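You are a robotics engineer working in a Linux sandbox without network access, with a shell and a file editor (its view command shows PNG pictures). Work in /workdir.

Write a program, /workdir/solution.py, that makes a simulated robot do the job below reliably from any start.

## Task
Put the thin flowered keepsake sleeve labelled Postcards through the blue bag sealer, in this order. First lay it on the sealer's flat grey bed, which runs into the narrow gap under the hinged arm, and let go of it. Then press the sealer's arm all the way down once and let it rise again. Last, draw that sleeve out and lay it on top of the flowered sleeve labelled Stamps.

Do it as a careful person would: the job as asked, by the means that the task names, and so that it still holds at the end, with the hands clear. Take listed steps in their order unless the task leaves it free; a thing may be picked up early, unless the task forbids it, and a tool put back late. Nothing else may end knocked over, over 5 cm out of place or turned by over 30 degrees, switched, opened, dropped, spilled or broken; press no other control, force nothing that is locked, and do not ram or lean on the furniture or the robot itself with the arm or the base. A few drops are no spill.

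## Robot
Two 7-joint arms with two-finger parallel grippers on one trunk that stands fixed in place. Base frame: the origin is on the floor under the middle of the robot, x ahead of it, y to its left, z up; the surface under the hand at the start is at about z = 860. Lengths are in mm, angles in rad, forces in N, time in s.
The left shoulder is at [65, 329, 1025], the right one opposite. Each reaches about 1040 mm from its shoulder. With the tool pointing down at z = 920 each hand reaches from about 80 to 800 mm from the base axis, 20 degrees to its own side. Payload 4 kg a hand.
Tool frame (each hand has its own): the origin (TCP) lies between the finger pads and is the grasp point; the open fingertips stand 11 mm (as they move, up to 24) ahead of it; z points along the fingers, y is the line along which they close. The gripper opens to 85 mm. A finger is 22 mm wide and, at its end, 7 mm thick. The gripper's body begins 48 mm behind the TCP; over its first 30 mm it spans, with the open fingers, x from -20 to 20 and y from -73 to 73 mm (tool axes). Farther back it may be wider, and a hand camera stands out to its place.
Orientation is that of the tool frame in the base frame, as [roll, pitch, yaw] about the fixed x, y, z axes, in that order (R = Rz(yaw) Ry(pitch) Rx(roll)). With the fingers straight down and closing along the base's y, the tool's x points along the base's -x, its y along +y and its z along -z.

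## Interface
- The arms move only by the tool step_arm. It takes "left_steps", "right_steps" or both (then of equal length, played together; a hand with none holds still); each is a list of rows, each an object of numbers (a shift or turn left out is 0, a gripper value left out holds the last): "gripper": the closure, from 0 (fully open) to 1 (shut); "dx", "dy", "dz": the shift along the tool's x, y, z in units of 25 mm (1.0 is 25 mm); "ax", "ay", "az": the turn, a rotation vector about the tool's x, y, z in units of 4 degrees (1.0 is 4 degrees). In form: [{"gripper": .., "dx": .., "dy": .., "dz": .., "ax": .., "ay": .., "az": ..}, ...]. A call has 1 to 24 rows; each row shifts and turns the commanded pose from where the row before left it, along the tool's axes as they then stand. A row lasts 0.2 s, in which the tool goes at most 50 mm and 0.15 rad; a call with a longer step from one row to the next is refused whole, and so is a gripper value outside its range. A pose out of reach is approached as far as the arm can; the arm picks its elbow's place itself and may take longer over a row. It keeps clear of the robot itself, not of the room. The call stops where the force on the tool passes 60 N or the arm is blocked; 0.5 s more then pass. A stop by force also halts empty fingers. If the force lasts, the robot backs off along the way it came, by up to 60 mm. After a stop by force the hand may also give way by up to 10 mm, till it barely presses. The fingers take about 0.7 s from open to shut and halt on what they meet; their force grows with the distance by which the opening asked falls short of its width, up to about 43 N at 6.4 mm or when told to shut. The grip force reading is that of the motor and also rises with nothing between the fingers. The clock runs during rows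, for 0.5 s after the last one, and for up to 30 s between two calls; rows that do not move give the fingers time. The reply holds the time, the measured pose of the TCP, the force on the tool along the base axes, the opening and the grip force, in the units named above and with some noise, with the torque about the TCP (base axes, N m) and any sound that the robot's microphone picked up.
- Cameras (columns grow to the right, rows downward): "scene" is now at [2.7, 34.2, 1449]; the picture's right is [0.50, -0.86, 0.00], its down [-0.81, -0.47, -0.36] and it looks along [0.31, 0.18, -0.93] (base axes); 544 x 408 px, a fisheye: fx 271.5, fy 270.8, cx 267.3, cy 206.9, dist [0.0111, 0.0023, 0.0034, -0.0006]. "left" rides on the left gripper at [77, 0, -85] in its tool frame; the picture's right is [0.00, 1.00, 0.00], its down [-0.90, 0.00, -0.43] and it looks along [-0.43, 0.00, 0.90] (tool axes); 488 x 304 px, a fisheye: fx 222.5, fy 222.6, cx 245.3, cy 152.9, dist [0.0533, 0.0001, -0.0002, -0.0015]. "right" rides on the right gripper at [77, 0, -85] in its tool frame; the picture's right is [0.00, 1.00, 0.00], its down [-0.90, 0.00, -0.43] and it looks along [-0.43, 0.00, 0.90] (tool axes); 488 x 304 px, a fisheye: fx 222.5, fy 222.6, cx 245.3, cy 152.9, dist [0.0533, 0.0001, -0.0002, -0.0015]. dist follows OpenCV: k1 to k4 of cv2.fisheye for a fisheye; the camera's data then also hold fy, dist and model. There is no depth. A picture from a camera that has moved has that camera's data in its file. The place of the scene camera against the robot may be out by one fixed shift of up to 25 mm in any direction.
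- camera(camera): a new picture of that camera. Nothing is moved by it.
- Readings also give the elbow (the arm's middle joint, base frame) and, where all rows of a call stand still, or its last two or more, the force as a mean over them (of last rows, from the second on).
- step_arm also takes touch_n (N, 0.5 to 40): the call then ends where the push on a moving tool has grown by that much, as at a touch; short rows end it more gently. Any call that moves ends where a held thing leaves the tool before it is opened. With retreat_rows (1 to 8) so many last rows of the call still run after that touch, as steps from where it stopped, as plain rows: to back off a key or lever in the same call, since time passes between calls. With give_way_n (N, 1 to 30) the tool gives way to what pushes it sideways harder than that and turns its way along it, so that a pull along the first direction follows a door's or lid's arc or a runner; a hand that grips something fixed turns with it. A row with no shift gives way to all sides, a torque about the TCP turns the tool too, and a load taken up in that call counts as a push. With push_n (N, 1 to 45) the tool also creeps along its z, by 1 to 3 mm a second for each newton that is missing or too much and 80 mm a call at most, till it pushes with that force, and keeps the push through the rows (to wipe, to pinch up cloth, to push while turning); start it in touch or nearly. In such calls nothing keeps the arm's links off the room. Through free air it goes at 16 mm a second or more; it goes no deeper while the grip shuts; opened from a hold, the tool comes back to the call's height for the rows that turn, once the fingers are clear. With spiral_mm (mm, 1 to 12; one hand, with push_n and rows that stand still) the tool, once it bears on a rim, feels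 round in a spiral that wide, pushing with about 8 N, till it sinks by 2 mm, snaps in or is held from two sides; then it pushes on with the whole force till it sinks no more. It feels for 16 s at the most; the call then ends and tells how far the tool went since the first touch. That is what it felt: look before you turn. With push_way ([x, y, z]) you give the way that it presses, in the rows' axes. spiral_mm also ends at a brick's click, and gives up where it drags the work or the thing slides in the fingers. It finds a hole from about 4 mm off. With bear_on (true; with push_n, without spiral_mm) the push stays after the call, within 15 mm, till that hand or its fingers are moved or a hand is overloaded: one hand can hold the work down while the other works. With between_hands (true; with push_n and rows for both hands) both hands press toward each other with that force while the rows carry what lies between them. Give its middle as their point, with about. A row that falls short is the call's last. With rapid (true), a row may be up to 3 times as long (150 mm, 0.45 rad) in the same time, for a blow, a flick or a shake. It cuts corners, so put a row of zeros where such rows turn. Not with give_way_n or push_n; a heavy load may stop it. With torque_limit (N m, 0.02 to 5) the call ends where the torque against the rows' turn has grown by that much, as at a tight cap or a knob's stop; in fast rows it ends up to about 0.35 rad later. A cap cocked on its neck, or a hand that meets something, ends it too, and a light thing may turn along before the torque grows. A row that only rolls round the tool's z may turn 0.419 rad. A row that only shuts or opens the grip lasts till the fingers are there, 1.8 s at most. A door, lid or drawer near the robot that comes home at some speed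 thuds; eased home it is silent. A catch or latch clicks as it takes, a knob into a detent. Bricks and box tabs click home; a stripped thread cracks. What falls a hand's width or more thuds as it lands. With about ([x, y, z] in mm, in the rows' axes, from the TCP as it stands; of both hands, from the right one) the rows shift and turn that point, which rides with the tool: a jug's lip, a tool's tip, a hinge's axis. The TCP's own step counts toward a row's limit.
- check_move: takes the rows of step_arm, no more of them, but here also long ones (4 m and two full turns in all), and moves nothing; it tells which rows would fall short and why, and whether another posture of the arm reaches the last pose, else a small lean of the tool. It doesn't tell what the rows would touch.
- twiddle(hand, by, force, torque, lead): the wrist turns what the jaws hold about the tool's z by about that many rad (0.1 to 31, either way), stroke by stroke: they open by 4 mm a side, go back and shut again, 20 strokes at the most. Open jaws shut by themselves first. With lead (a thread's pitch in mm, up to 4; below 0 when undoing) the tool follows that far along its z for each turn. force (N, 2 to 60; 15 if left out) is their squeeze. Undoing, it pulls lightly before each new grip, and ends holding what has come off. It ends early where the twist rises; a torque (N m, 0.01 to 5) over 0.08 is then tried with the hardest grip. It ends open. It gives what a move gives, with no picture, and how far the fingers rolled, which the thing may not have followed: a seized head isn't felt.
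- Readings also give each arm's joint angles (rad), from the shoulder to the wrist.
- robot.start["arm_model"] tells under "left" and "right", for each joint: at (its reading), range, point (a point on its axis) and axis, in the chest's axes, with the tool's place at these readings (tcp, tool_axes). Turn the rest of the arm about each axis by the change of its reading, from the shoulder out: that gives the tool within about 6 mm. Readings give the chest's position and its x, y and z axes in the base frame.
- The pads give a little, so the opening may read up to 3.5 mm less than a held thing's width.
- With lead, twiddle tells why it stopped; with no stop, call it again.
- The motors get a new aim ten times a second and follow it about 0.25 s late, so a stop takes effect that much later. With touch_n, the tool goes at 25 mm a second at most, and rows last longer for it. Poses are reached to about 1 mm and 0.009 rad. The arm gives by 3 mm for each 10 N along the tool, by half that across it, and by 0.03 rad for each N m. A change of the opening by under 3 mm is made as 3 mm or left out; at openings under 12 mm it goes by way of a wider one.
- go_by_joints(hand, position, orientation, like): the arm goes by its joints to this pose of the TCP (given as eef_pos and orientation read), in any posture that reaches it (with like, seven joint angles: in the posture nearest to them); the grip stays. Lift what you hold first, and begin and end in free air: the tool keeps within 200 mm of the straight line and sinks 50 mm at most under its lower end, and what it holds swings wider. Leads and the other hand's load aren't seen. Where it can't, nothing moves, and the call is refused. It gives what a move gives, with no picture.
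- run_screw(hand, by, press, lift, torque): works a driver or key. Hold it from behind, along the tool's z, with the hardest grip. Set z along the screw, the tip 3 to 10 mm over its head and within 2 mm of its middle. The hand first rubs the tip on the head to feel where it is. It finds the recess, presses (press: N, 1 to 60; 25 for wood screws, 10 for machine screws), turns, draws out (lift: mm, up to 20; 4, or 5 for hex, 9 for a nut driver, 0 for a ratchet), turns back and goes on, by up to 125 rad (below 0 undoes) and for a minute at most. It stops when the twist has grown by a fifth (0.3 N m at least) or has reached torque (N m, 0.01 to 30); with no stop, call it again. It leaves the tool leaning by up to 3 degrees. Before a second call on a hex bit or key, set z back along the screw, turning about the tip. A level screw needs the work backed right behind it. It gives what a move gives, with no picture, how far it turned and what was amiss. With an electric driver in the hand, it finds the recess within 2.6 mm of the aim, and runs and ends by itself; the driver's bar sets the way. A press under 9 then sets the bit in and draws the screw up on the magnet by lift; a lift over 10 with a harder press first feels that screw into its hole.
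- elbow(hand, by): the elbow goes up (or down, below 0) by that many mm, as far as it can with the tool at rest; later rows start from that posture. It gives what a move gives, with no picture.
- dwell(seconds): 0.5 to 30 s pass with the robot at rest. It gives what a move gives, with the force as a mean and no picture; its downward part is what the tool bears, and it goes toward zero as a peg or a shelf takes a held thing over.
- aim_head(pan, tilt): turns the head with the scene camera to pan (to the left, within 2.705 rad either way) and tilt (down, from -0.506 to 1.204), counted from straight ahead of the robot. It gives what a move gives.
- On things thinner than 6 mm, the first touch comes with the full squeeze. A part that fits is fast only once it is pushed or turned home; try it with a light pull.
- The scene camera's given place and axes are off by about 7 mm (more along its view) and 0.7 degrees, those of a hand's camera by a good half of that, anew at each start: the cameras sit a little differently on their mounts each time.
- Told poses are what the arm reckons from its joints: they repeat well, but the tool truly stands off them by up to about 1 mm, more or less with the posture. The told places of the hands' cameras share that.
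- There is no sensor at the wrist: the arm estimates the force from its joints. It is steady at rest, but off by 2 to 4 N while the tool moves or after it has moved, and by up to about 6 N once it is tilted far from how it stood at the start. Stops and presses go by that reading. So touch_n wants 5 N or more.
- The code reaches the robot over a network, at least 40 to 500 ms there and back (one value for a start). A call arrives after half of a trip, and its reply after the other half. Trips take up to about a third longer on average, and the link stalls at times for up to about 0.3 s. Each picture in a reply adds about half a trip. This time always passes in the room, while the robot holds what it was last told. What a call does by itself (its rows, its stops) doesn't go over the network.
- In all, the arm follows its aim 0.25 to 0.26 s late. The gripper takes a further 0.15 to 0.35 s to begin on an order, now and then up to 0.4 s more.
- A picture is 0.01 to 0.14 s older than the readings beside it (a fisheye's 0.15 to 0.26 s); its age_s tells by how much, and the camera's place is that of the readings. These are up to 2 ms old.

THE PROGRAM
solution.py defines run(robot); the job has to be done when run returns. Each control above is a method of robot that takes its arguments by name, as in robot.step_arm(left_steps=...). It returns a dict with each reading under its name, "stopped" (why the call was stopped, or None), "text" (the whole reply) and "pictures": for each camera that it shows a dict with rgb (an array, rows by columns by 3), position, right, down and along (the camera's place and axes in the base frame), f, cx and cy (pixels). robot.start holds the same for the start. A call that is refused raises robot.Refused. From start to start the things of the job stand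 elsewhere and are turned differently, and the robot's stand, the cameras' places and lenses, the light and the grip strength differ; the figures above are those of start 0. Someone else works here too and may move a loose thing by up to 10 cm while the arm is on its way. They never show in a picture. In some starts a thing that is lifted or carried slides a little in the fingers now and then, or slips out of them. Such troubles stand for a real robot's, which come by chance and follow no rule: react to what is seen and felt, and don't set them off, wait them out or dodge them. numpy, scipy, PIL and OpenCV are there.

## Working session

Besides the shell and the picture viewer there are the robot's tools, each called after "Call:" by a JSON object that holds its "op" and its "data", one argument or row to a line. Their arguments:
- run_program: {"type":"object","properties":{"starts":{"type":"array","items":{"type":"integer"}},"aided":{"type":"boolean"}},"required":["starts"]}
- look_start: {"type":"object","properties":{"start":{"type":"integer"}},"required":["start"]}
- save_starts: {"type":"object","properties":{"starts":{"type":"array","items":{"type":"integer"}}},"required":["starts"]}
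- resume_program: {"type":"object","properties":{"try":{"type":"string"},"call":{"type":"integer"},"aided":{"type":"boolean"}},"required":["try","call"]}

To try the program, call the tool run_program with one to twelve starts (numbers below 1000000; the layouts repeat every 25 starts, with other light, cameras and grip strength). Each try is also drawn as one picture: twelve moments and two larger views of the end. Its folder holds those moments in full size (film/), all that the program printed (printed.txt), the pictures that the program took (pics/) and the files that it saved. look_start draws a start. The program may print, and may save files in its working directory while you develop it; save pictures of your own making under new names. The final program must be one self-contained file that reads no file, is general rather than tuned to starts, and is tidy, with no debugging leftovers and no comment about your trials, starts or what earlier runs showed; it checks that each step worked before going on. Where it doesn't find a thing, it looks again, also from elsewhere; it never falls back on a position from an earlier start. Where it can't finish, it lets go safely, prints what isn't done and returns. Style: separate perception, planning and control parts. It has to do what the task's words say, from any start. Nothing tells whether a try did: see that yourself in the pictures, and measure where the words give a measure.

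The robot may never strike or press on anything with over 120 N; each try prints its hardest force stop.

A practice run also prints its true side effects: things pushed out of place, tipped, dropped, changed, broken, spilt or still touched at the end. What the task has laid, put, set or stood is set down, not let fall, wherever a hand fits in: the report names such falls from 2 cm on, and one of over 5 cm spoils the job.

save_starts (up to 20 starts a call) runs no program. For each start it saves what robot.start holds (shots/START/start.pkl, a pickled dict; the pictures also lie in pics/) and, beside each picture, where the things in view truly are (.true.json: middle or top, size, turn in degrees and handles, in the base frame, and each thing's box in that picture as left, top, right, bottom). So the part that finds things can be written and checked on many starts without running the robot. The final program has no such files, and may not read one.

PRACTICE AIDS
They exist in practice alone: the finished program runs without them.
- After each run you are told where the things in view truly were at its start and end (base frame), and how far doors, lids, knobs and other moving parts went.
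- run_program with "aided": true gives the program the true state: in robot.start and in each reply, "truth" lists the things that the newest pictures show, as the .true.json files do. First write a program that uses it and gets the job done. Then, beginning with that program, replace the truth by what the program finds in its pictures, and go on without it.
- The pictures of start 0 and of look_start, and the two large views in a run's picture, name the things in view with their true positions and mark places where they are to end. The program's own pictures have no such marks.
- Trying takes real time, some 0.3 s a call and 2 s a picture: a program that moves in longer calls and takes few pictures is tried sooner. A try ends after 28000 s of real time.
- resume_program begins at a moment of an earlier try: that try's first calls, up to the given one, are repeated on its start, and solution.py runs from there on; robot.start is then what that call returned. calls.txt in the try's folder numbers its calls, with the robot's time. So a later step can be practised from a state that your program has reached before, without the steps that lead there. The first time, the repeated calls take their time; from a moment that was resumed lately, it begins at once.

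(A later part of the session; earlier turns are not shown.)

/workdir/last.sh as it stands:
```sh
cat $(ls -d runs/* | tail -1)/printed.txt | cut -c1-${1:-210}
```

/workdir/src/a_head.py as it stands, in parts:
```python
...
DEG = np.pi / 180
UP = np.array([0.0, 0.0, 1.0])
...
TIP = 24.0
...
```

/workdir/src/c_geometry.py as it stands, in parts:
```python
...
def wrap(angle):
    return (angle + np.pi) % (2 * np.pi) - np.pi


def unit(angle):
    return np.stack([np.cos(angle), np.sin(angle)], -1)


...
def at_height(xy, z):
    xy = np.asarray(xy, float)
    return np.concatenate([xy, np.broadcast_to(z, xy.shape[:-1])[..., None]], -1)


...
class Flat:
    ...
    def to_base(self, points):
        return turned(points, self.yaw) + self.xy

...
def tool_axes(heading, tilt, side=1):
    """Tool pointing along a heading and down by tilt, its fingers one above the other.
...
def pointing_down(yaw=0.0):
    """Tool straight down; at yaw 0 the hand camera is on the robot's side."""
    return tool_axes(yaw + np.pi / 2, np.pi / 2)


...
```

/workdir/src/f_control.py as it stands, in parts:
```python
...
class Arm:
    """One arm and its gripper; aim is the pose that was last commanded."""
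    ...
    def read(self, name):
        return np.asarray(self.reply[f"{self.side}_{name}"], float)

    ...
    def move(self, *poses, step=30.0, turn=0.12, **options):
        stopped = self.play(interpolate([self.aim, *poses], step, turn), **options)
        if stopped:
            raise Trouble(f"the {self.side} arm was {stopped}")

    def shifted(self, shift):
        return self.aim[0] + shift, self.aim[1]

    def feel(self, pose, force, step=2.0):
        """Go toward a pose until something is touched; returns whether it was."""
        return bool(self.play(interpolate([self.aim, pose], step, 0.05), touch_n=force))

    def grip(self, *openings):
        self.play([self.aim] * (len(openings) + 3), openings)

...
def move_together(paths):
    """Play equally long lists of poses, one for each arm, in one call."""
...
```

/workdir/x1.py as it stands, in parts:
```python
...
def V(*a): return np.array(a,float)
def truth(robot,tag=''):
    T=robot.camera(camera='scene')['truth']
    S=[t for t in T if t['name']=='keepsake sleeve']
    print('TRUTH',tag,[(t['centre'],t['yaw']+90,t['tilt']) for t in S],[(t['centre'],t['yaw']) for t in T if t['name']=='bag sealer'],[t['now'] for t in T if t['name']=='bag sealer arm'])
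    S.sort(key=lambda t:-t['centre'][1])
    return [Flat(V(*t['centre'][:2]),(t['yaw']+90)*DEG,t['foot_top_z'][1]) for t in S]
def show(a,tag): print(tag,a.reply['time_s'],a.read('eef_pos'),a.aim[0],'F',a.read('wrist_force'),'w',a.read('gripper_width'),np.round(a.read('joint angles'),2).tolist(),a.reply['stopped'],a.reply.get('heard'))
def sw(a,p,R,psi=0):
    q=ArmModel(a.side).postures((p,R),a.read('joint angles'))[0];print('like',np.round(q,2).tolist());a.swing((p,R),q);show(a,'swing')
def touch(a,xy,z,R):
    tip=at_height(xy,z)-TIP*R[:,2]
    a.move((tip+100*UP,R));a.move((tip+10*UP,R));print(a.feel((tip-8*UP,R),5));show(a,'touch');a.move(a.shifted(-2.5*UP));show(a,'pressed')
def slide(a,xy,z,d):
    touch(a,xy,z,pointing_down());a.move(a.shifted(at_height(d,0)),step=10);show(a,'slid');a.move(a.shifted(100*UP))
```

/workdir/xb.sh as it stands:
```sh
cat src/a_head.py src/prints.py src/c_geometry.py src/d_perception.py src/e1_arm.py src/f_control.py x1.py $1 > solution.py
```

```bash
cd /workdir; cat > x2.py <<'EOF'
def run(robot):
    L,R=Arm(robot,'left'),Arm(robot,'right')
    robot.aim_head(pan=0.0,tilt=1.2)
    R.move((V(330,-560,1150),pointing_down(-80*DEG)),step=45);show(R,'')
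    L.move((V(260,117,1100),pointing_down()));L.grip(0)
    E,B=200,145
    slide(L,V(265,117),863,V(-13,90))
    P=truth(robot)[0]
    h=70*DEG;u=at_height(unit(h),0)
    tcp=at_height(P.xy+V(-52,-78),885);ax=tool_axes(h,6*DEG)
    L.move(L.shifted(100*UP));L.grip(66)
    L.move((tcp-38*u+90*UP,tool_axes(h,40*DEG)),(tcp-38*u,tool_axes(h,25*DEG)),step=15);show(L,'before')
    print(L.feel((tcp,ax),10,5));show(L,'at')
    L.grip(50,34,17,0,0,0,0);show(L,'shut');truth(robot)
    h2=62*DEG;u2=at_height(unit(h2),0)
    t2=V(E+110-27,B-40,935)
    L.move(L.shifted(65*UP),(t2+15*UP,tool_axes(h2,6*DEG)),(t2,tool_axes(h2,6*DEG)),step=12);show(L,'over bed');truth(robot)
    L.grip(10,18,26,34,42,50,58,66,66);show(L,'open');truth(robot)
    L.move((t2-38*u2,tool_axes(h2,25*DEG)),(t2-38*u2+90*UP,tool_axes(h2,40*DEG)),step=12)
    L.move((V(E+160,B,1110),pointing_down()));L.grip(0)
    P=truth(robot)[0]
    slide(L,P.xy+V(25,0),913,V(E+310-140,B)-P.xy)
    P=truth(robot)[0]
    turn=wrap(0-P.yaw)
    Rl,Rr=tool_axes(-90*DEG,70*DEG),tool_axes(90*DEG,70*DEG)
    Rl=Rotation.from_euler('x',-20*DEG).as_matrix()@pointing_down(-90*DEG);Rr=Rotation.from_euler('x',20*DEG).as_matrix()@pointing_down(90*DEG)
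    print(Rl,Rr)
    a=90*DEG-turn/2+np.linspace(0,turn,17)
    tl,tr=P.xy+52*unit(a),P.xy-52*unit(a)
    R.grip(0);L.move(L.shifted(80*UP))
    sw(L,at_height(tl[0],1130),Rl);sw(R,at_height(tr[0]-V(0,100),1150),Rr)
    touch(L,tl[0],917,Rl);touch(R,tr[0],917,Rr)
    move_together({L:[L.shifted(at_height(t-tl[0],0)) for t in tl[1:]],R:[R.shifted(at_height(t-tr[0],0)) for t in tr[1:]]})
    show(L,'turned');show(R,'turned');truth(robot)
    R.move(R.shifted(200*UP-V(0,50,0)));L.move(L.shifted(200*UP))
    sw(R,V(330,-560,1150),pointing_down(90*DEG))
    sw(L,V(E+160,B,1110),pointing_down(10*DEG))
    P=truth(robot)[0]
    slide(L,P.xy+V(-50,0),913,V(E+310-75,B)-P.xy)
    P=truth(robot)[0]
EOF
sh xb.sh x2.py
```

```text
(no output)
```

Call:
{"op": "run_program", "data": {
  "starts": [6],
  "aided": true
}}

```text
start 6: the program ran to its end; ended at 150 s after 58 calls; force stops 0; side effects: none; picture: runs/013_start6/film.png
truly, at the start (base frame, mm): keepsake sleeve middle [240.0, 117.0, 861.0], turned -180.0 degrees; bag sealer bed top [440.0, 145.0, 910.0], turned 90.0 degrees; bag sealer arm middle [510.0, 151.0, 976.0], turned to -0.0 degrees (shut 0.0, open 16.0); keepsake sleeve middle [487.0, -171.0, 861.0], turned 11.0 degrees; bag sealer timer dial middle [456.0, -5.0, 884.0], turned to 0.0 degrees (shut 0.0, open 120.0); bag sealer middle [432.0, 130.0, 902.0], turned -90.0 degrees; slide viewer power switch middle [445.0, -380.0, 909.0], turned to -0.0 degrees (shut 0.0, open 40.0); slide viewer middle [540.0, -430.0, 945.0], turned -90.0 degrees; slide viewer focus dial middle [442.0, -465.0, 903.0], turned to 0.0 degrees (shut 0.0, open 180.0)
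truly, at the end (base frame, mm): keepsake sleeve middle [436.0, 145.0, 911.0], turned 176.0 degrees; bag sealer bed top [440.0, 145.0, 910.0], turned 90.0 degrees; bag sealer arm middle [510.0, 151.0, 976.0], turned to -0.0 degrees (shut 0.0, open 16.0); keepsake sleeve middle [487.0, -171.0, 861.0], turned 11.0 degrees; bag sealer middle [433.0, 130.0, 902.0], turned -90.0 degrees; bag sealer timer dial middle [456.0, -5.0, 884.0], turned to 0.0 degrees (shut 0.0, open 120.0); slide viewer focus dial middle [442.0, -465.0, 903.0], turned to 0.0 degrees (shut 0.0, open 180.0); photo slide middle [300.0, -600.0, 865.0], turned -90.0 degrees; photo slide middle [360.0, -600.0, 865.0], turned -90.0 degrees; photo slide middle [300.0, -660.0, 865.0], turned -90.0 degrees; photo slide middle [360.0, -660.0, 865.0], turned -90.0 degrees; slide tray middle [330.0, -660.0, 866.0], turned 90.0 degrees; slide viewer power switch middle [445.0, -380.0, 909.0], turned to -0.0 degrees (shut 0.0, open 40.0); photo slide middle [300.0, -720.0, 865.0], turned -90.0 degrees; photo slide middle [360.0, -720.0, 865.0], turned -90.0 degrees; slide viewer middle [540.0, -430.0, 945.0], turned -90.0 degrees
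truly, parts that move: bag sealer arm turns from 0 (shut) to 16 (open) degrees: -0 at the start, -0 to -0 on the way, -0 at the end; bag sealer timer dial turns from 0 (shut) to 120 (open) degrees: 0 at the start, 0 to 0 on the way, 0 at the end; slide viewer power switch turns from 0 (shut) to 40 (open) degrees: -0 at the start, -0 to -0 on the way, -0 at the end; slide viewer focus dial turns from 0 (shut) to 180 (open) degrees: 0 at the start, 0 to 0 on the way, 0 at the end

swing 98.9 [ 329.6   12.  1150.1] [ 329.8   11.9 1150. ] F [-1.   0.2  0.8] w 0.0 [0.73, 0.1, 0.01, 1.48, -0.27, 1.34, -2.26] None None
True
touch 104.8 [408.1 188.6 939.1] [408.1 188.6 939.1] F [1.1 0.  1.5] w 0.0 [0.1, 0.26, 0.0, 2.01, -0.46, 0.89, -1.38] stopped in row 8 (left hand): the force on the tool changed by as much as was asked; the commanded pose now lies on the row's line, as far along as the tool got None
pressed 105.8 [408.1 188.6 939. ] [408.1 188.6 936.6] F [0.3 0.  5. ] w 0.0 [0.1, 0.26, 0.0, 2.01, -0.46, 0.89, -1.37] None None
True
touch 111.8 [330.5 102.8 939.4] [330.5 102.8 939.4] F [0.  0.1 1.8] w 0.0 [0.83, 0.41, -0.06, 1.78, -0.3, 0.7, -2.26] stopped in row 9 (right hand): the force on the tool changed by as much as was asked; the commanded pose now lies on the row's line, as far along as the tool got None
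pressed 112.9 [330.7 103.8 939. ] [330.5 102.8 936.9] F [0.5 0.3 4.9] w 0.0 [0.83, 0.41, -0.07, 1.78, -0.3, 0.7, -2.26] None None
turned 116.9 [329.5 188.5 938.5] [329.6 188.6 936.6] F [ 1.6  0.6 -0.4] w 0.0 [0.11, 0.1, -0.02, 2.22, -0.48, 0.83, -1.37] None None
turned 116.9 [408.4 103.6 939.2] [409.  102.8 936.9] F [-1.4 -1.6  5.4] w 0.0 [0.72, 0.52, -0.05, 1.59, -0.31, 0.81, -2.14] None None
TRUTH  [([443.0, 150.0, 911.0], 266.0, 0), ([487.0, -171.0, 861.0], 101.0, 0)] [([433.0, 130.0, 902.0], -90.0)] [-0.0]
like [-0.71, 0.1, 0.0, 1.42, 0.0, 1.62, -0.87]
swing 126.7 [ 329.3 -559.8 1150. ] [ 330. -560. 1150.] F [-0.7 -0.8  0.1] w 0.0 [-0.65, 0.09, 0.07, 1.43, -0.01, 1.62, -0.85] None None
like [0.55, 0.09, 0.0, 1.56, 0.0, 1.49, 2.41]
swing 139.4 [ 359.9  145.  1110.4] [ 360.  145. 1110.] F [0.7 1.3 1.2] w 0.0 [0.46, 0.09, -0.1, 1.55, 0.01, 1.49, 2.4] None None
TRUTH  [([443.0, 150.0, 911.0], 266.0, 0), ([487.0, -171.0, 861.0], 101.0, 0)] [([433.0, 130.0, 902.0], -90.0)] [-0.0]
True
touch 145.1 [393.2 149.8 936.7] [393.2 149.8 936.7] F [1.  0.1 0.7] w 0.0 [0.46, 0.3, -0.04, 1.89, 0.01, 0.96, 2.63] stopped in row 8 (left hand): the force on the tool changed by as much as was asked; the commanded pose now lies on the row's line, as far along as the tool got None
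pressed 146.1 [393.2 149.8 936.7] [393.2 149.8 934.2] F [0.3 0.7 4.3] w 0.0 [0.46, 0.3, -0.04, 1.89, 0.01, 0.96, 2.63] None None
slid 147.2 [386.4 144.9 936.8] [385.2 144.8 934.2] F [2.7 0.4 4.2] w 0.0 [0.48, 0.28, -0.04, 1.91, 0.02, 0.95, 2.61] None None
TRUTH  [([436.0, 145.0, 911.0], 266.0, 0), ([487.0, -171.0, 861.0], 101.0, 0)] [([433.0, 130.0, 902.0], -90.0)] [-0.0]
```

```bash
cd /workdir; sh last.sh 200 | head -32; cat runs/013_start6/calls.txt | cut -c1-100 | sed -n 18,58p
```

```text
 5.3 [ 331.  -558.8 1150. ] [ 330. -560. 1150.] F [-0.8  0.   0.5] w 85.2 [-0.3, 0.09, 0.46, 1.44, -0.04, 1.62, 2.5] None None
True
touch 15.3 [265.1 117.2 886.9] [265.1 117.2 886.9] F [2.2 0.  1.3] w 0.0 [0.63, 0.23, -0.2, 2.21, 0.07, 0.71, 2.26] stopped in row 7 (left hand): the force on the tool changed by as much as was asked;
pressed 16.3 [265.2 117.1 886.7] [265.1 117.2 884.4] F [1.8 0.6 5.8] w 0.0 [0.63, 0.23, -0.2, 2.21, 0.07, 0.7, 2.26] None None
slid 19.1 [252.5 205.9 886.6] [252.1 207.2 884.4] F [ 1.1 -2.7  4.4] w 0.0 [0.42, 0.09, -0.15, 2.4, 0.02, 0.66, 2.55] None None
TRUTH  [([227.0, 206.0, 861.0], 270.0, 0), ([487.0, -171.0, 861.0], 101.0, 0)] [([432.0, 130.0, 902.0], -90.0)] [-0.0]
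before 29.8 [162.   92.  884.4] [162.   92.3 885. ] F [-1.9 -0.4  1. ] w 66.5 [1.28, 0.99, -0.46, 1.64, 0.49, 1.8, 1.47] None None
False
at 32.2 [174.5 127.8 884.1] [175. 128. 885.] F [-1.4 -0.6  0.5] w 66.5 [1.32, 1.17, -0.37, 1.64, 0.49, 1.94, 1.43] None None
shut 36.0 [174.9 127.9 884.1] [175. 128. 885.] F [-1.3 -0.6  0.7] w 2.8 [1.32, 1.17, -0.37, 1.65, 0.5, 1.93, 1.43] None None
TRUTH  [([229.0, 211.0, 874.0], 270.0, 6), ([487.0, -171.0, 861.0], 101.0, 0)] [([432.0, 130.0, 902.0], -90.0)] [-0.0]
over bed 40.8 [283.2 105.  934.9] [283. 105. 935.] F [0.3 0.8 0.3] w 2.8 [1.4, 1.02, -0.02, 1.64, 0.68, 1.86, 1.85] None None
TRUTH  [([349.0, 180.0, 925.0], 262.0, 6), ([487.0, -171.0, 861.0], 101.0, 0)] [([432.0, 130.0, 902.0], -90.0)] [-0.0]
open 46.6 [283.2 105.1 935.2] [283. 105. 935.] F [0.3 0.7 0.7] w 66.5 [1.4, 1.02, -0.02, 1.64, 0.68, 1.86, 1.85] None None
TRUTH  [([346.0, 175.0, 911.0], 262.0, 0), ([487.0, -171.0, 861.0], 101.0, 0)] [([432.0, 130.0, 902.0], -90.0)] [-0.0]
TRUTH  [([346.0, 175.0, 911.0], 262.0, 0), ([487.0, -171.0, 861.0], 101.0, 0)] [([432.0, 130.0, 902.0], -90.0)] [-0.0]
True
touch 61.2 [371.  174.9 936.8] [371.  174.9 936.8] F [ 2.  -0.9  0.3] w 0.0 [0.55, 0.23, 0.12, 1.99, -0.04, 0.93, 2.72] stopped in row 7 (left hand): the force on the tool changed by as much as was as
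pressed 62.2 [371.  174.9 936.7] [371.  174.9 934.3] F [ 1.1 -0.3  4.1] w 0.0 [0.55, 0.23, 0.12, 1.99, -0.04, 0.93, 2.72] None None
slid 63.9 [394.7 145.9 936.7] [395.  144.9 934.3] F [-0.4  0.5  4.4] w 0.0 [0.58, 0.3, 0.1, 1.88, -0.04, 0.96, 2.68] None None
TRUTH  [([369.0, 146.0, 911.0], 262.0, 0), ([487.0, -171.0, 861.0], 101.0, 0)] [([432.0, 130.0, 902.0], -90.0)] [-0.0]
[[ 0.   1.   0. ]
 [ 0.9 -0.  -0.3]
 [-0.3  0.  -0.9]] [[-0.  -1.  -0. ]
 [-0.9  0.   0.3]
 [-0.3  0.  -0.9]]
like [0.13, 0.09, 0.0, 1.56, -0.35, 1.46, -1.66]
swing 84.3 [ 407.9  180.2 1129.4] [ 408.2  180.1 1130. ] F [0.4 1.2 0.4] w 0.0 [0.13, 0.09, 0.01, 1.56, -0.35, 1.46, -1.65] None None
like [0.72, 0.11, -0.0, 1.47, -0.27, 1.34, -2.26]
swing 98.9 [ 329.6   12.  1150.1] [ 329.8   11.9 1150. ] F [-1.   0.2  0.8] w 0.0 [0.73, 0.1, 0.01, 1.48, -0.27, 1.34, -2.26] None None
True
touch 104.8 [408.1 188.6 939.1] [408.1 188.6 939.1] F [1.1 0.  1.5] w 0.0 [0.1, 0.26, 0.0, 2.01, -0.46, 0.89, -1.38] stopped in row 8 (left hand): the force on the tool changed by as much as was asked
18 40.8 s step_arm
19 41.1 s camera
20 46.6 s step_arm
21 47.2 s camera
22 50.5 s step_arm
23 53.1 s step_arm
24 55.6 s step_arm
25 56.0 s camera
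26 57.6 s step_arm
27 58.9 s step_arm
28 61.2 s step_arm
29 62.2 s step_arm
30 63.9 s step_arm
31 65.5 s step_arm
32 65.8 s camera
33 69.3 s step_arm
34 70.9 s step_arm
35 84.3 s go_by_joints
36 98.9 s go_by_joints
37 100.8 s step_arm
38 102.4 s step_arm
39 104.8 s step_arm
40 105.8 s step_arm
41 107.6 s step_arm
42 109.2 s step_arm
43 111.8 s step_arm
44 112.9 s step_arm
45 116.9 s step_arm
46 117.2 s camera
47 119.5 s step_arm
48 121.7 s step_arm
49 126.7 s go_by_joints
50 139.4 s go_by_joints
51 139.7 s camera
52 141.3 s step_arm
53 142.7 s step_arm
54 145.1 s step_arm
55 146.1 s step_arm
56 147.2 s step_arm
57 149.0 s step_arm
58 149.3 s camera
```

View /workdir/runs/013_start6/film.png

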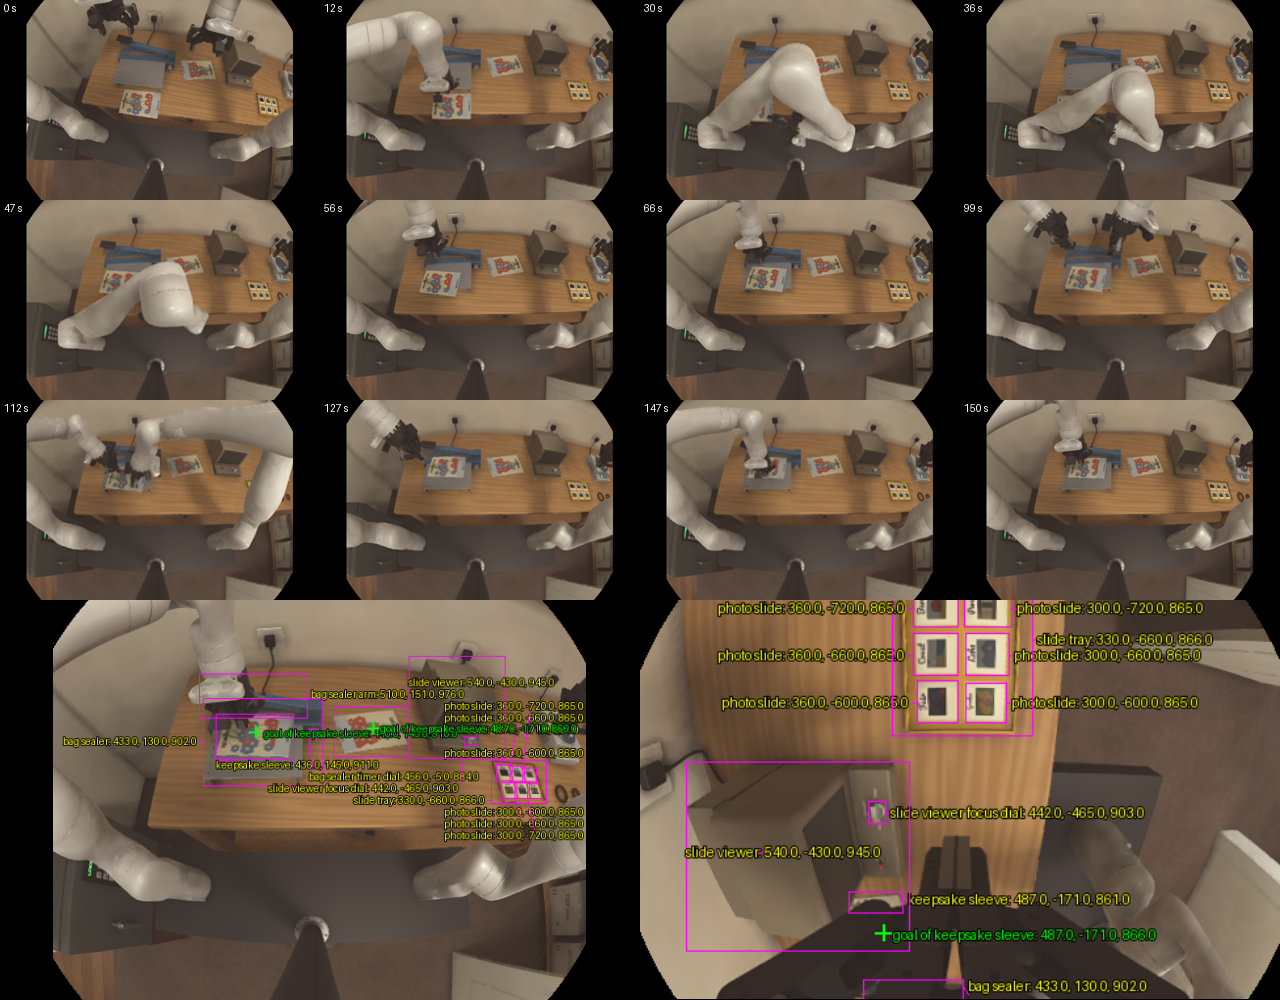

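```bash
cd /workdir
cat > x4.py <<'EOF'
def touch(a,xy,z,R,depth=4.5):
    tip=at_height(xy,z)-TIP*R[:,2]
    a.move((tip+100*UP,R));a.move((tip+12*UP,R));print(a.feel((tip-8*UP,R),5));a.move(a.shifted(-depth*UP));show(a,'pressed')
def run(robot):
    L,R=Arm(robot,'left'),Arm(robot,'right')
    E,B=200,145
    P=truth(robot)[0]
    slide(L,P.xy+V(15,0),913,V(E+310-128,B)-P.xy)
    P=truth(robot)[0]
    turn=wrap(0-P.yaw)
    lean=lambda x,y:Rotation.from_rotvec([-y*DEG,x*DEG,0]).as_matrix()
    Rl=lean(-12,16)@pointing_down(35*DEG);Rr=lean(-12,-16)@pointing_down(0)
    a=P.yaw+135*DEG+np.linspace(0,turn,21)
    tl,tr=P.xy+76*unit(a),P.xy-76*unit(a)
    L.move(L.shifted(50*UP))
    touch(L,tl[0],916,Rl)
    R.move((at_height(tr[0]-V(0,100),1150),Rr),step=45);touch(R,tr[0],916,Rr)
    for k in (0,10):
        move_together({L:[L.shifted(at_height(t-tl[k],0)) for t in tl[k+1:k+11]],R:[R.shifted(at_height(t-tr[k],0)) for t in tr[k+1:k+11]]})
        show(L,'turned');show(R,'turned');truth(robot)
    R.move(R.shifted(200*UP-V(0,50,0)));L.move(L.shifted(200*UP))
    truth(robot)
EOF
sh xb.sh x4.py
```

```text
(no output)
```

Call:
{"op": "resume_program", "data": {
  "try": "013_start6",
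  "call": 34,
  "aided": true
}}

```text
start 6: the program ran to its end; ended at 113 s after 25 calls; force stops 0; side effects: none; picture: runs/014_start6/film.png
truly, at the start (base frame, mm): keepsake sleeve middle [240.0, 117.0, 861.0], turned -180.0 degrees; bag sealer bed top [440.0, 145.0, 910.0], turned 90.0 degrees; bag sealer arm middle [510.0, 151.0, 976.0], turned to -0.0 degrees (shut 0.0, open 16.0); keepsake sleeve middle [487.0, -171.0, 861.0], turned 11.0 degrees; bag sealer timer dial middle [456.0, -5.0, 884.0], turned to 0.0 degrees (shut 0.0, open 120.0); bag sealer middle [432.0, 130.0, 902.0], turned -90.0 degrees; slide viewer power switch middle [445.0, -380.0, 909.0], turned to -0.0 degrees (shut 0.0, open 40.0); slide viewer middle [540.0, -430.0, 945.0], turned -90.0 degrees; slide viewer focus dial middle [442.0, -465.0, 903.0], turned to 0.0 degrees (shut 0.0, open 180.0)
truly, at the end (base frame, mm): keepsake sleeve middle [374.0, 159.0, 911.0], turned -103.0 degrees; bag sealer bed top [440.0, 145.0, 910.0], turned 90.0 degrees; bag sealer arm middle [510.0, 151.0, 976.0], turned to -0.0 degrees (shut 0.0, open 16.0); keepsake sleeve middle [487.0, -171.0, 861.0], turned 11.0 degrees; bag sealer timer dial middle [456.0, -5.0, 884.0], turned to 0.0 degrees (shut 0.0, open 120.0); bag sealer middle [433.0, 130.0, 902.0], turned -90.0 degrees; bag sealer cord middle [689.0, 136.0, 875.0]; bag sealer plug middle [788.0, 130.0, 970.0], turned -90.0 degrees
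truly, parts that move: bag sealer arm turns from 0 (shut) to 16 (open) degrees: -0 at the start, -0 to -0 on the way, -0 at the end; bag sealer timer dial turns from 0 (shut) to 120 (open) degrees: 0 at the start, 0 to 0 on the way, 0 at the end; slide viewer power switch turns from 0 (shut) to 40 (open) degrees: -0 at the start, -0 to -0 on the way, -0 at the end; slide viewer focus dial turns from 0 (shut) to 180 (open) degrees: 0 at the start, 0 to 0 on the way, 0 at the end
TRUTH  [([369.0, 146.0, 911.0], 262.0, 0), ([487.0, -171.0, 861.0], 101.0, 0)] [([432.0, 130.0, 902.0], -90.0)] [-0.0]
True
pressed 77.8 [384.5 146.1 936.5] [384.2 146.3 932.2] F [-1.1  0.2  8.5] w 0.0 [0.59, 0.28, 0.09, 1.91, -0.02, 0.96, 2.66] None None
slid 78.9 [396.6 144.2 936.7] [397.2 145.3 932.2] F [-2.5  0.4  9.2] w 0.0 [0.57, 0.31, 0.09, 1.87, -0.03, 0.97, 2.68] None None
TRUTH  [([382.0, 144.0, 911.0], 262.0, 0), ([487.0, -171.0, 861.0], 101.0, 0)] [([432.0, 130.0, 902.0], -90.0)] [-0.0]
True
pressed 89.5 [438.5 196.3 936.1] [438.5 196.3 932.2] F [0.3 1.2 9. ] w 0.0 [0.33, 0.2, 0.21, 2.11, -0.49, 0.65, 2.77] None None
True
pressed 101.3 [316.5  92.2 937.7] [316.6  92.4 934. ] F [-0.9 -3.2  9.2] w 0.0 [0.71, 0.38, -0.45, 1.89, 0.4, 0.59, 1.74] None None
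turned 104.1 [383.9 227.  936.5] [383.1 226.4 932.2] F [ 4.2 -0.2  2.1] w 0.0 [0.26, 0.07, 0.21, 2.26, -0.48, 0.63, 2.85] None None
turned 104.1 [370.4  63.7 937.8] [372.   62.3 934. ] F [-1.7 -0.9  6.2] w 0.0 [0.52, 0.4, -0.5, 1.86, 0.35, 0.59, 1.93] None None
TRUTH  [([383.0, 151.0, 911.0], -57.0, 0), ([487.0, -171.0, 861.0], 101.0, 0)] [([433.0, 130.0, 902.0], -90.0)] [-0.0]
turned 107.3 [325.2 205.  936.5] [324.1 204.3 932.2] F [4.4 1.1 2.6] w 0.0 [0.33, -0.06, 0.13, 2.39, -0.41, 0.58, 2.66] None None
turned 107.3 [429.5  84.9 937.7] [431.   84.4 934. ] F [-2.7 -2.6  7.4] w 0.0 [0.48, 0.52, -0.5, 1.68, 0.36, 0.67, 2.01] None None
TRUTH  [([375.0, 159.0, 911.0], -13.0, 0), ([487.0, -171.0, 861.0], 101.0, 0)] [([433.0, 130.0, 902.0], -90.0)] [-0.0]
TRUTH  [([374.0, 159.0, 911.0], -13.0, 0), ([487.0, -171.0, 861.0], 101.0, 0)] [([433.0, 130.0, 902.0], -90.0)] [-0.0]
```

```bash
cd /workdir; sh last.sh 200
```

```text
TRUTH  [([369.0, 146.0, 911.0], 262.0, 0), ([487.0, -171.0, 861.0], 101.0, 0)] [([432.0, 130.0, 902.0], -90.0)] [-0.0]
True
pressed 77.8 [384.5 146.1 936.5] [384.2 146.3 932.2] F [-1.1  0.2  8.5] w 0.0 [0.59, 0.28, 0.09, 1.91, -0.02, 0.96, 2.66] None None
slid 78.9 [396.6 144.2 936.7] [397.2 145.3 932.2] F [-2.5  0.4  9.2] w 0.0 [0.57, 0.31, 0.09, 1.87, -0.03, 0.97, 2.68] None None
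TRUTH  [([382.0, 144.0, 911.0], 262.0, 0), ([487.0, -171.0, 861.0], 101.0, 0)] [([432.0, 130.0, 902.0], -90.0)] [-0.0]
True
pressed 89.5 [438.5 196.3 936.1] [438.5 196.3 932.2] F [0.3 1.2 9. ] w 0.0 [0.33, 0.2, 0.21, 2.11, -0.49, 0.65, 2.77] None None
True
pressed 101.3 [316.5  92.2 937.7] [316.6  92.4 934. ] F [-0.9 -3.2  9.2] w 0.0 [0.71, 0.38, -0.45, 1.89, 0.4, 0.59, 1.74] None None
turned 104.1 [383.9 227.  936.5] [383.1 226.4 932.2] F [ 4.2 -0.2  2.1] w 0.0 [0.26, 0.07, 0.21, 2.26, -0.48, 0.63, 2.85] None None
turned 104.1 [370.4  63.7 937.8] [372.   62.3 934. ] F [-1.7 -0.9  6.2] w 0.0 [0.52, 0.4, -0.5, 1.86, 0.35, 0.59, 1.93] None None
TRUTH  [([383.0, 151.0, 911.0], -57.0, 0), ([487.0, -171.0, 861.0], 101.0, 0)] [([433.0, 130.0, 902.0], -90.0)] [-0.0]
turned 107.3 [325.2 205.  936.5] [324.1 204.3 932.2] F [4.4 1.1 2.6] w 0.0 [0.33, -0.06, 0.13, 2.39, -0.41, 0.58, 2.66] None None
turned 107.3 [429.5  84.9 937.7] [431.   84.4 934. ] F [-2.7 -2.6  7.4] w 0.0 [0.48, 0.52, -0.5, 1.68, 0.36, 0.67, 2.01] None None
TRUTH  [([375.0, 159.0, 911.0], -13.0, 0), ([487.0, -171.0, 861.0], 101.0, 0)] [([433.0, 130.0, 902.0], -90.0)] [-0.0]
TRUTH  [([374.0, 159.0, 911.0], -13.0, 0), ([487.0, -171.0, 861.0], 101.0, 0)] [([433.0, 130.0, 902.0], -90.0)] [-0.0]
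```

```bash
cd /workdir
cat > x5.py <<'EOF'
def run(robot):
    L,R=Arm(robot,'left'),Arm(robot,'right')
    E,B=200,145
    R.move((V(330,-560,1150),pointing_down(-80*DEG)),step=45)
    L.move((V(350,145,1120),pointing_down(0)))
    P=truth(robot)[0]
    slide(L,P.xy+V(-50,0),913,V(E+310-75,B)-P.xy)
    P=truth(robot)[0]
    D=pointing_down(20*DEG)
    L.move(L.shifted(90*UP),(V(E+310,B+92,1120),D),(V(E+310,B+92,1062),D))
    print(L.feel((V(E+310,B+92,1035),D),5));show(L,'handle')
    L.move((V(E+310,B+104,985),D),step=6,slack=30);show(L,'down')
    for i in range(9):
        L.move(L.shifted(-3*UP),slack=30);show(L,'p')
        if i%2:truth(robot)
    L.move((V(E+310,B+92,1060),D),(V(E+310,B+92,1120),D),step=10);show(L,'up');P=truth(robot)[0]
    L.move((at_height(P.xy+V(-50,0),1120),D))
    slide(L,P.xy+V(-50,0),913,V(E+310-140,B)-P.xy)
    P=truth(robot)[0]
    slide(L,P.xy+V(0,-25),913,V(E+310-140,B+125-22)-P.xy)
    P=truth(robot)[0]
    h=P.yaw-90*DEG;u=at_height(unit(h),0)
    tcp=at_height(P.to_base(V(0,52)),930)
    L.move(L.shifted(100*UP));L.grip(56)
    sw(L,tcp-38*u+170*UP,tool_axes(h,50*DEG))
    L.move((tcp-38*u+90*UP,tool_axes(h,40*DEG)),(tcp-38*u,tool_axes(h,25*DEG)),step=15);show(L,'before')
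    print(L.feel((tcp,tool_axes(h,6*DEG)),10,5));show(L,'at')
    L.grip(42,28,14,0,0,0,0);show(L,'shut');truth(robot)
    L.move((tcp+45*UP,tool_axes(h,21*DEG)),step=12);show(L,'lifted');truth(robot)
    S=truth(robot)[1]
    h2=-79*DEG;u2=at_height(unit(h2),0)
    far=at_height(S.xy,863+4)+65*u2
    t2=far-117*tool_axes(h2,22*DEG)[:,2]
    L.move((V(370,-60,975),tool_axes(-95*DEG,21*DEG)),(at_height(t2[:2],975),tool_axes(h2,22*DEG)),step=15);show(L,'above');truth(robot)
EOF
sh xb.sh x5.py
```

```text
(no output)
```

Call:
{"op": "resume_program", "data": {
  "try": "014_start6",
  "call": 59,
  "aided": true
}}

```text
start 6: the program crashed; ended at 150 s after 26 calls; force stops 0; side effects: sealer arm is still touched; picture: runs/015_start6/film.png
truly, at the start (base frame, mm): keepsake sleeve middle [240.0, 117.0, 861.0], turned -180.0 degrees; bag sealer bed top [440.0, 145.0, 910.0], turned 90.0 degrees; bag sealer arm middle [510.0, 151.0, 976.0], turned to -0.0 degrees (shut 0.0, open 16.0); keepsake sleeve middle [487.0, -171.0, 861.0], turned 11.0 degrees; bag sealer timer dial middle [456.0, -5.0, 884.0], turned to 0.0 degrees (shut 0.0, open 120.0); bag sealer middle [432.0, 130.0, 902.0], turned -90.0 degrees; slide viewer power switch middle [445.0, -380.0, 909.0], turned to -0.0 degrees (shut 0.0, open 40.0); slide viewer middle [540.0, -430.0, 945.0], turned -90.0 degrees; slide viewer focus dial middle [442.0, -465.0, 903.0], turned to 0.0 degrees (shut 0.0, open 180.0)
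truly, at the end (base frame, mm): keepsake sleeve middle [435.0, 145.0, 911.0], turned -103.0 degrees; bag sealer bed top [440.0, 145.0, 910.0], turned 90.0 degrees; bag sealer arm middle [510.0, 156.0, 936.0], turned to 14.0 degrees (shut 0.0, open 16.0); keepsake sleeve middle [487.0, -171.0, 861.0], turned 11.0 degrees; bag sealer middle [433.0, 130.0, 903.0], turned -90.0 degrees; bag sealer cord middle [689.0, 136.0, 875.0]; bag sealer timer dial middle [456.0, -5.0, 884.0], turned to 0.0 degrees (shut 0.0, open 120.0); slide viewer focus dial middle [442.0, -465.0, 903.0], turned to 0.0 degrees (shut 0.0, open 180.0); photo slide middle [300.0, -600.0, 865.0], turned -90.0 degrees; photo slide middle [360.0, -600.0, 865.0], turned -90.0 degrees; bag sealer plug middle [788.0, 130.0, 970.0], turned -90.0 degrees; photo slide middle [300.0, -660.0, 865.0], turned -90.0 degrees; photo slide middle [360.0, -660.0, 865.0], turned -90.0 degrees; slide tray middle [330.0, -660.0, 866.0], turned 90.0 degrees; slide viewer power switch middle [445.0, -380.0, 909.0], turned to -0.0 degrees (shut 0.0, open 40.0); photo slide middle [300.0, -720.0, 865.0], turned -90.0 degrees
truly, parts that move: bag sealer arm turns from 0 (shut) to 16 (open) degrees: -0 at the start, -0 to 14 on the way, 14 at the end; bag sealer timer dial turns from 0 (shut) to 120 (open) degrees: 0 at the start, 0 to 0 on the way, 0 at the end; slide viewer power switch turns from 0 (shut) to 40 (open) degrees: -0 at the start, -0 to -0 on the way, -0 at the end; slide viewer focus dial turns from 0 (shut) to 180 (open) degrees: 0 at the start, 0 to 0 on the way, 0 at the end
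along as the tool got None
down 138.8 [510.  251.1 995.4] [510. 249. 985.] F [-3.7  5.2 20.8] w 0.0 [0.2, 0.39, 0.04, 1.54, -0.01, 1.2, 2.63] None None
p 139.9 [510.1 251.4 992.9] [510. 249. 982.] F [-4.1  6.7 21. ] w 0.0 [0.2, 0.39, 0.04, 1.54, -0.01, 1.2, 2.63] None None
p 140.9 [509.9 251.9 989.8] [510. 249. 979.] F [-4.7  7.3 21.6] w 0.0 [0.2, 0.39, 0.04, 1.55, -0.01, 1.19, 2.63] None None
TRUTH  [([434.0, 145.0, 911.0], -13.0, 0), ([487.0, -171.0, 861.0], 101.0, 0)] [([433.0, 130.0, 902.0], -90.0)] [13.6]
p 142.4 [510.2 251.9 988.4] [510. 249. 976.] F [-4.8  7.  23.1] w 0.0 [0.2, 0.39, 0.04, 1.55, -0.01, 1.18, 2.63] None None
p 143.4 [510.2 252.  988.3] [510. 249. 973.] F [-6.2  7.1 29.3] w 0.0 [0.2, 0.39, 0.04, 1.55, -0.01, 1.18, 2.63] None None
TRUTH  [([435.0, 145.0, 911.0], -13.0, 0), ([487.0, -171.0, 861.0], 101.0, 0)] [([433.0, 130.0, 902.0], -90.0)] [13.9]
p 144.9 [510.2 251.9 988.2] [510. 249. 970.] F [-6.9  8.6 32.7] w 0.0 [0.2, 0.39, 0.04, 1.56, -0.01, 1.18, 2.63] None None
p 145.9 [510.2 252.  988.1] [510. 249. 967.] F [-8.1  7.5 38. ] w 0.0 [0.2, 0.39, 0.04, 1.56, -0.01, 1.18, 2.63] None None
TRUTH  [([435.0, 145.0, 911.0], -13.0, 0), ([487.0, -171.0, 861.0], 101.0, 0)] [([433.0, 130.0, 903.0], -90.0)] [13.9]
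p 147.3 [510.2 252.  988. ] [510. 249. 964.] F [-9.4  9.1 43.2] w 0.0 [0.2, 0.39, 0.04, 1.56, -0.01, 1.18, 2.63] None None
p 148.3 [510.2 252.  987.9] [510. 249. 961.] F [-10.5   9.5  48.4] w 0.0 [0.2, 0.39, 0.03, 1.56, -0.01, 1.18, 2.63] None None
TRUTH  [([435.0, 145.0, 911.0], -13.0, 0), ([487.0, -171.0, 861.0], 101.0, 0)] [([433.0, 130.0, 903.0], -90.0)] [14.0]
Traceback (most recent call last):
  File "solution.py", line 585, in run
    L.move(L.shifted(-3*UP),slack=30);show(L,'p')
    ~~~~~~^^^^^^^^^^^^^^^^^^^^^^^^^^^
  File "solution.py", line 514, in move
    stopped = self.play(interpolate([self.aim, *poses], step, turn), **options)
  File "solution.py", line 508, in play
    self.settle(self.robot.step_arm(**{f"{self.side}_steps": rows}, **options), part, slack)
    ~~~~~~~~~~~^^^^^^^^^^^^^^^^^^^^^^^^^^^^^^^^^^^^^^^^^^^^^^^^^^^^^^^^^^^^^^^^^^^^^^^^^^^^^
  File "solution.py", line 499, in settle
    raise Trouble(f"the {self.side} arm fell short of its aim")
<run_path>.Trouble: the left arm fell short of its aim
```

```bash
cd /workdir; sh last.sh 170 | head -30
```

```text
TRUTH  [([374.0, 159.0, 911.0], -13.0, 0), ([487.0, -171.0, 861.0], 101.0, 0)] [([433.0, 130.0, 902.0], -90.0)] [-0.0]
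True
touch 124.9 [323.6 159.3 936.8] [323.6 159.3 936.8] F [1.9 0.  1.3] w 0.0 [0.47, 0.16, -0.11, 2.07, 0.02, 0.91, 2.54] stopped in row 8 (left hand): the force on the tool 
pressed 125.9 [323.6 159.3 936.8] [323.6 159.3 934.3] F [1.1 0.5 5.2] w 0.0 [0.47, 0.16, -0.11, 2.07, 0.02, 0.91, 2.54] None None
slid 128.1 [384.1 145.5 936.6] [384.6 145.3 934.3] F [-1.3 -2.1  7. ] w 0.0 [0.43, 0.29, -0.1, 1.91, 0.03, 0.95, 2.59] None None
TRUTH  [([434.0, 145.0, 911.0], -13.0, 0), ([487.0, -171.0, 861.0], 101.0, 0)] [([433.0, 130.0, 902.0], -90.0)] [-0.0]
True
handle 135.7 [ 510.4  237.3 1052.5] [ 510.4  237.3 1052.5] F [0.6 0.4 2.4] w 0.0 [0.23, 0.36, 0.04, 1.39, -0.02, 1.39, 2.62] stopped in row 9 (left hand): the force on th
down 138.8 [510.  251.1 995.4] [510. 249. 985.] F [-3.7  5.2 20.8] w 0.0 [0.2, 0.39, 0.04, 1.54, -0.01, 1.2, 2.63] None None
p 139.9 [510.1 251.4 992.9] [510. 249. 982.] F [-4.1  6.7 21. ] w 0.0 [0.2, 0.39, 0.04, 1.54, -0.01, 1.2, 2.63] None None
p 140.9 [509.9 251.9 989.8] [510. 249. 979.] F [-4.7  7.3 21.6] w 0.0 [0.2, 0.39, 0.04, 1.55, -0.01, 1.19, 2.63] None None
TRUTH  [([434.0, 145.0, 911.0], -13.0, 0), ([487.0, -171.0, 861.0], 101.0, 0)] [([433.0, 130.0, 902.0], -90.0)] [13.6]
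p 142.4 [510.2 251.9 988.4] [510. 249. 976.] F [-4.8  7.  23.1] w 0.0 [0.2, 0.39, 0.04, 1.55, -0.01, 1.18, 2.63] None None
p 143.4 [510.2 252.  988.3] [510. 249. 973.] F [-6.2  7.1 29.3] w 0.0 [0.2, 0.39, 0.04, 1.55, -0.01, 1.18, 2.63] None None
TRUTH  [([435.0, 145.0, 911.0], -13.0, 0), ([487.0, -171.0, 861.0], 101.0, 0)] [([433.0, 130.0, 902.0], -90.0)] [13.9]
p 144.9 [510.2 251.9 988.2] [510. 249. 970.] F [-6.9  8.6 32.7] w 0.0 [0.2, 0.39, 0.04, 1.56, -0.01, 1.18, 2.63] None None
p 145.9 [510.2 252.  988.1] [510. 249. 967.] F [-8.1  7.5 38. ] w 0.0 [0.2, 0.39, 0.04, 1.56, -0.01, 1.18, 2.63] None None
TRUTH  [([435.0, 145.0, 911.0], -13.0, 0), ([487.0, -171.0, 861.0], 101.0, 0)] [([433.0, 130.0, 903.0], -90.0)] [13.9]
p 147.3 [510.2 252.  988. ] [510. 249. 964.] F [-9.4  9.1 43.2] w 0.0 [0.2, 0.39, 0.04, 1.56, -0.01, 1.18, 2.63] None None
p 148.3 [510.2 252.  987.9] [510. 249. 961.] F [-10.5   9.5  48.4] w 0.0 [0.2, 0.39, 0.03, 1.56, -0.01, 1.18, 2.63] None None
TRUTH  [([435.0, 145.0, 911.0], -13.0, 0), ([487.0, -171.0, 861.0], 101.0, 0)] [([433.0, 130.0, 903.0], -90.0)] [14.0]
Traceback (most recent call last):
  File "solution.py", line 585, in run
    L.move(L.shifted(-3*UP),slack=30);show(L,'p')
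    ~~~~~~^^^^^^^^^^^^^^^^^^^^^^^^^^^
  File "solution.py", line 514, in move
```

```bash
cd /workdir
python - <<'EOF'
s=open('x5.py').read()
s=s.replace("V(E+310-75,B)-P.xy","V(E+310-72,B+40)-P.xy").replace("range(9)","range(8)").replace("slack=30","slack=40").replace("if i%2:truth(robot)","if i==7:truth(robot)")
open('x5.py','w').write(s)
EOF
sh xb.sh x5.py
```

```text
(no output)
```

Call:
{"op": "resume_program", "data": {
  "try": "014_start6",
  "call": 59,
  "aided": true
}}

```text
start 6: the program ran to its end; ended at 208 s after 52 calls; force stops 0; side effects: sleeve was pushed out of place; sealer was pushed out of place; sleeve is still touched; sleeve doesn't lie flat; picture: runs/016_start6/film.png
truly, at the start (base frame, mm): keepsake sleeve middle [240.0, 117.0, 861.0], turned -180.0 degrees; bag sealer bed top [440.0, 145.0, 910.0], turned 90.0 degrees; bag sealer arm middle [510.0, 151.0, 976.0], turned to -0.0 degrees (shut 0.0, open 16.0); keepsake sleeve middle [487.0, -171.0, 861.0], turned 11.0 degrees; bag sealer timer dial middle [456.0, -5.0, 884.0], turned to 0.0 degrees (shut 0.0, open 120.0); bag sealer middle [432.0, 130.0, 902.0], turned -90.0 degrees; slide viewer power switch middle [445.0, -380.0, 909.0], turned to -0.0 degrees (shut 0.0, open 40.0); slide viewer middle [540.0, -430.0, 945.0], turned -90.0 degrees; slide viewer focus dial middle [442.0, -465.0, 903.0], turned to 0.0 degrees (shut 0.0, open 180.0)
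truly, at the end (base frame, mm): keepsake sleeve middle [489.0, -179.0, 954.0], turned -79.0 degrees; bag sealer bed top [440.0, 19.0, 910.0], turned 95.0 degrees; bag sealer arm middle [509.0, 31.0, 976.0], turned to -0.0 degrees (shut 0.0, open 16.0); keepsake sleeve middle [483.0, -249.0, 861.0], turned 1.0 degrees; bag sealer timer dial middle [468.0, -129.0, 884.0], turned to 0.0 degrees (shut 0.0, open 120.0); bag sealer middle [433.0, 4.0, 902.0], turned -85.0 degrees; slide viewer power switch middle [445.0, -384.0, 909.0], turned to -0.0 degrees (shut 0.0, open 40.0); slide viewer focus dial middle [443.0, -469.0, 903.0], turned to 0.0 degrees (shut 0.0, open 180.0); photo slide middle [360.0, -600.0, 865.0], turned -90.0 degrees; photo slide middle [300.0, -600.0, 865.0], turned -90.0 degrees; bag sealer cord middle [680.0, 74.0, 881.0]; photo slide middle [360.0, -660.0, 865.0], turned -90.0 degrees; photo slide middle [300.0, -660.0, 865.0], turned -90.0 degrees; slide tray middle [330.0, -660.0, 866.0], turned 90.0 degrees; slide viewer middle [541.0, -433.0, 945.0], turned -89.0 degrees; photo slide middle [360.0, -720.0, 865.0], turned -90.0 degrees
truly, parts that move: bag sealer arm turns from 0 (shut) to 16 (open) degrees: -0 at the start, -0 to 14.7 on the way, -0 at the end; bag sealer timer dial turns from 0 (shut) to 120 (open) degrees: 0 at the start, 0 to 0 on the way, 0 at the end; slide viewer power switch turns from 0 (shut) to 40 (open) degrees: -0 at the start, -0 to -0 on the way, -0 at the end; slide viewer focus dial turns from 0 (shut) to 180 (open) degrees: 0 at the start, 0 to 0 on the way, 0 at the end
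hand): the force on the tool changed by as much as was asked; the commanded pose now lies on the row's line, as far along as the tool got None
pressed 160.2 [388.3 184.7 936.8] [388.2 184.7 934.3] F [-0.4  0.5  3.8] w 0.0 [0.33, 0.26, -0.1, 1.95, 0.03, 0.94, 2.7] None None
slid 162.5 [321.8 145.7 936.7] [320.2 145.7 934.3] F [1.4 0.8 6.4] w 0.0 [0.46, 0.18, -0.17, 2.06, 0.03, 0.9, 2.5] None None
TRUTH  [([371.0, 145.0, 911.0], -13.0, 0), ([487.0, -171.0, 861.0], 101.0, 0)] [([433.0, 130.0, 902.0], -90.0)] [-0.0]
True
touch 169.7 [370.8 120.2 936.7] [370.8 120.2 936.7] F [ 0.3 -0.1  0.9] w 0.0 [0.48, 0.29, -0.14, 1.9, 0.04, 0.95, 2.51] stopped in row 8 (left hand): the force on the tool changed by as much as was asked; the commanded pose now lies on the row's line, as far along as the tool got None
pressed 170.7 [371.  120.2 936.7] [370.8 120.2 934.2] F [-0.1  0.5  4.4] w 0.0 [0.48, 0.29, -0.14, 1.9, 0.04, 0.95, 2.51] None None
slid 173.7 [371.1 222.8 936.8] [369.8 223.2 934.2] F [ 1.8 -2.8  7.3] w 0.0 [0.24, 0.19, -0.09, 2.04, 0.01, 0.91, 2.8] None None
TRUTH  [([371.0, 247.0, 911.0], -13.0, 0), ([487.0, -171.0, 861.0], 101.0, 0)] [([433.0, 130.0, 902.0], -90.0)] [-0.0]
like [-0.49, 0.3, 0.0, 1.56, -0.52, 1.76, 0.74]
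swing 186.5 [ 391.4  334.6 1099.9] [ 391.2  334.7 1100. ] F [2.  1.2 1.7] w 56.5 [-0.47, 0.3, 0.02, 1.56, -0.52, 1.76, 0.75] None None
before 189.7 [391.3 335.  930.1] [391.2 334.7 930. ] F [3.9 3.6 2.8] w 56.5 [-0.63, 0.8, -0.02, 1.73, -0.64, 1.6, 1.17] None None
False
at 192.0 [382.4 297.9 930.1] [382.7 297.7 930. ] F [4.3 5.2 2.7] w 56.5 [-0.67, 1.0, -0.1, 1.74, -0.72, 1.7, 1.24] None None
shut 195.8 [382.4 298.2 929.7] [382.7 297.7 930. ] F [4.2 5.1 2.8] w 2.8 [-0.67, 1.0, -0.1, 1.74, -0.72, 1.7, 1.24] None None
TRUTH  [([371.0, 244.0, 924.0], -13.0, 6), ([487.0, -171.0, 861.0], 101.0, 0)] [([433.0, 130.0, 902.0], -90.0)] [-0.0]
lifted 197.9 [382.  297.3 974.5] [382.7 297.7 975. ] F [3.7 2.8 0.5] w 2.8 [-0.62, 0.72, -0.07, 1.8, -0.69, 1.64, 1.12] None None
TRUTH  [([371.0, 246.0, 955.0], -12.0, 21), ([487.0, -171.0, 861.0], 101.0, 0)] [([433.0, 130.0, 902.0], -90.0)] [-0.0]
TRUTH  [([371.0, 246.0, 954.0], -12.0, 21), ([487.0, -171.0, 861.0], 101.0, 0)] [([433.0, 130.0, 902.0], -90.0)] [-0.0]
above 207.7 [ 478.4 -128.2  974.9] [ 478.7 -128.3  975. ] F [4.5 2.9 0.4] w 2.8 [0.18, 0.68, -0.39, 1.98, -1.94, 0.72, 1.18] None None
TRUTH  [([489.0, -179.0, 954.0], 11.0, 22), ([483.0, -249.0, 861.0], 91.0, 0)] [([433.0, 4.0, 902.0], -85.0)] [-0.0]
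```

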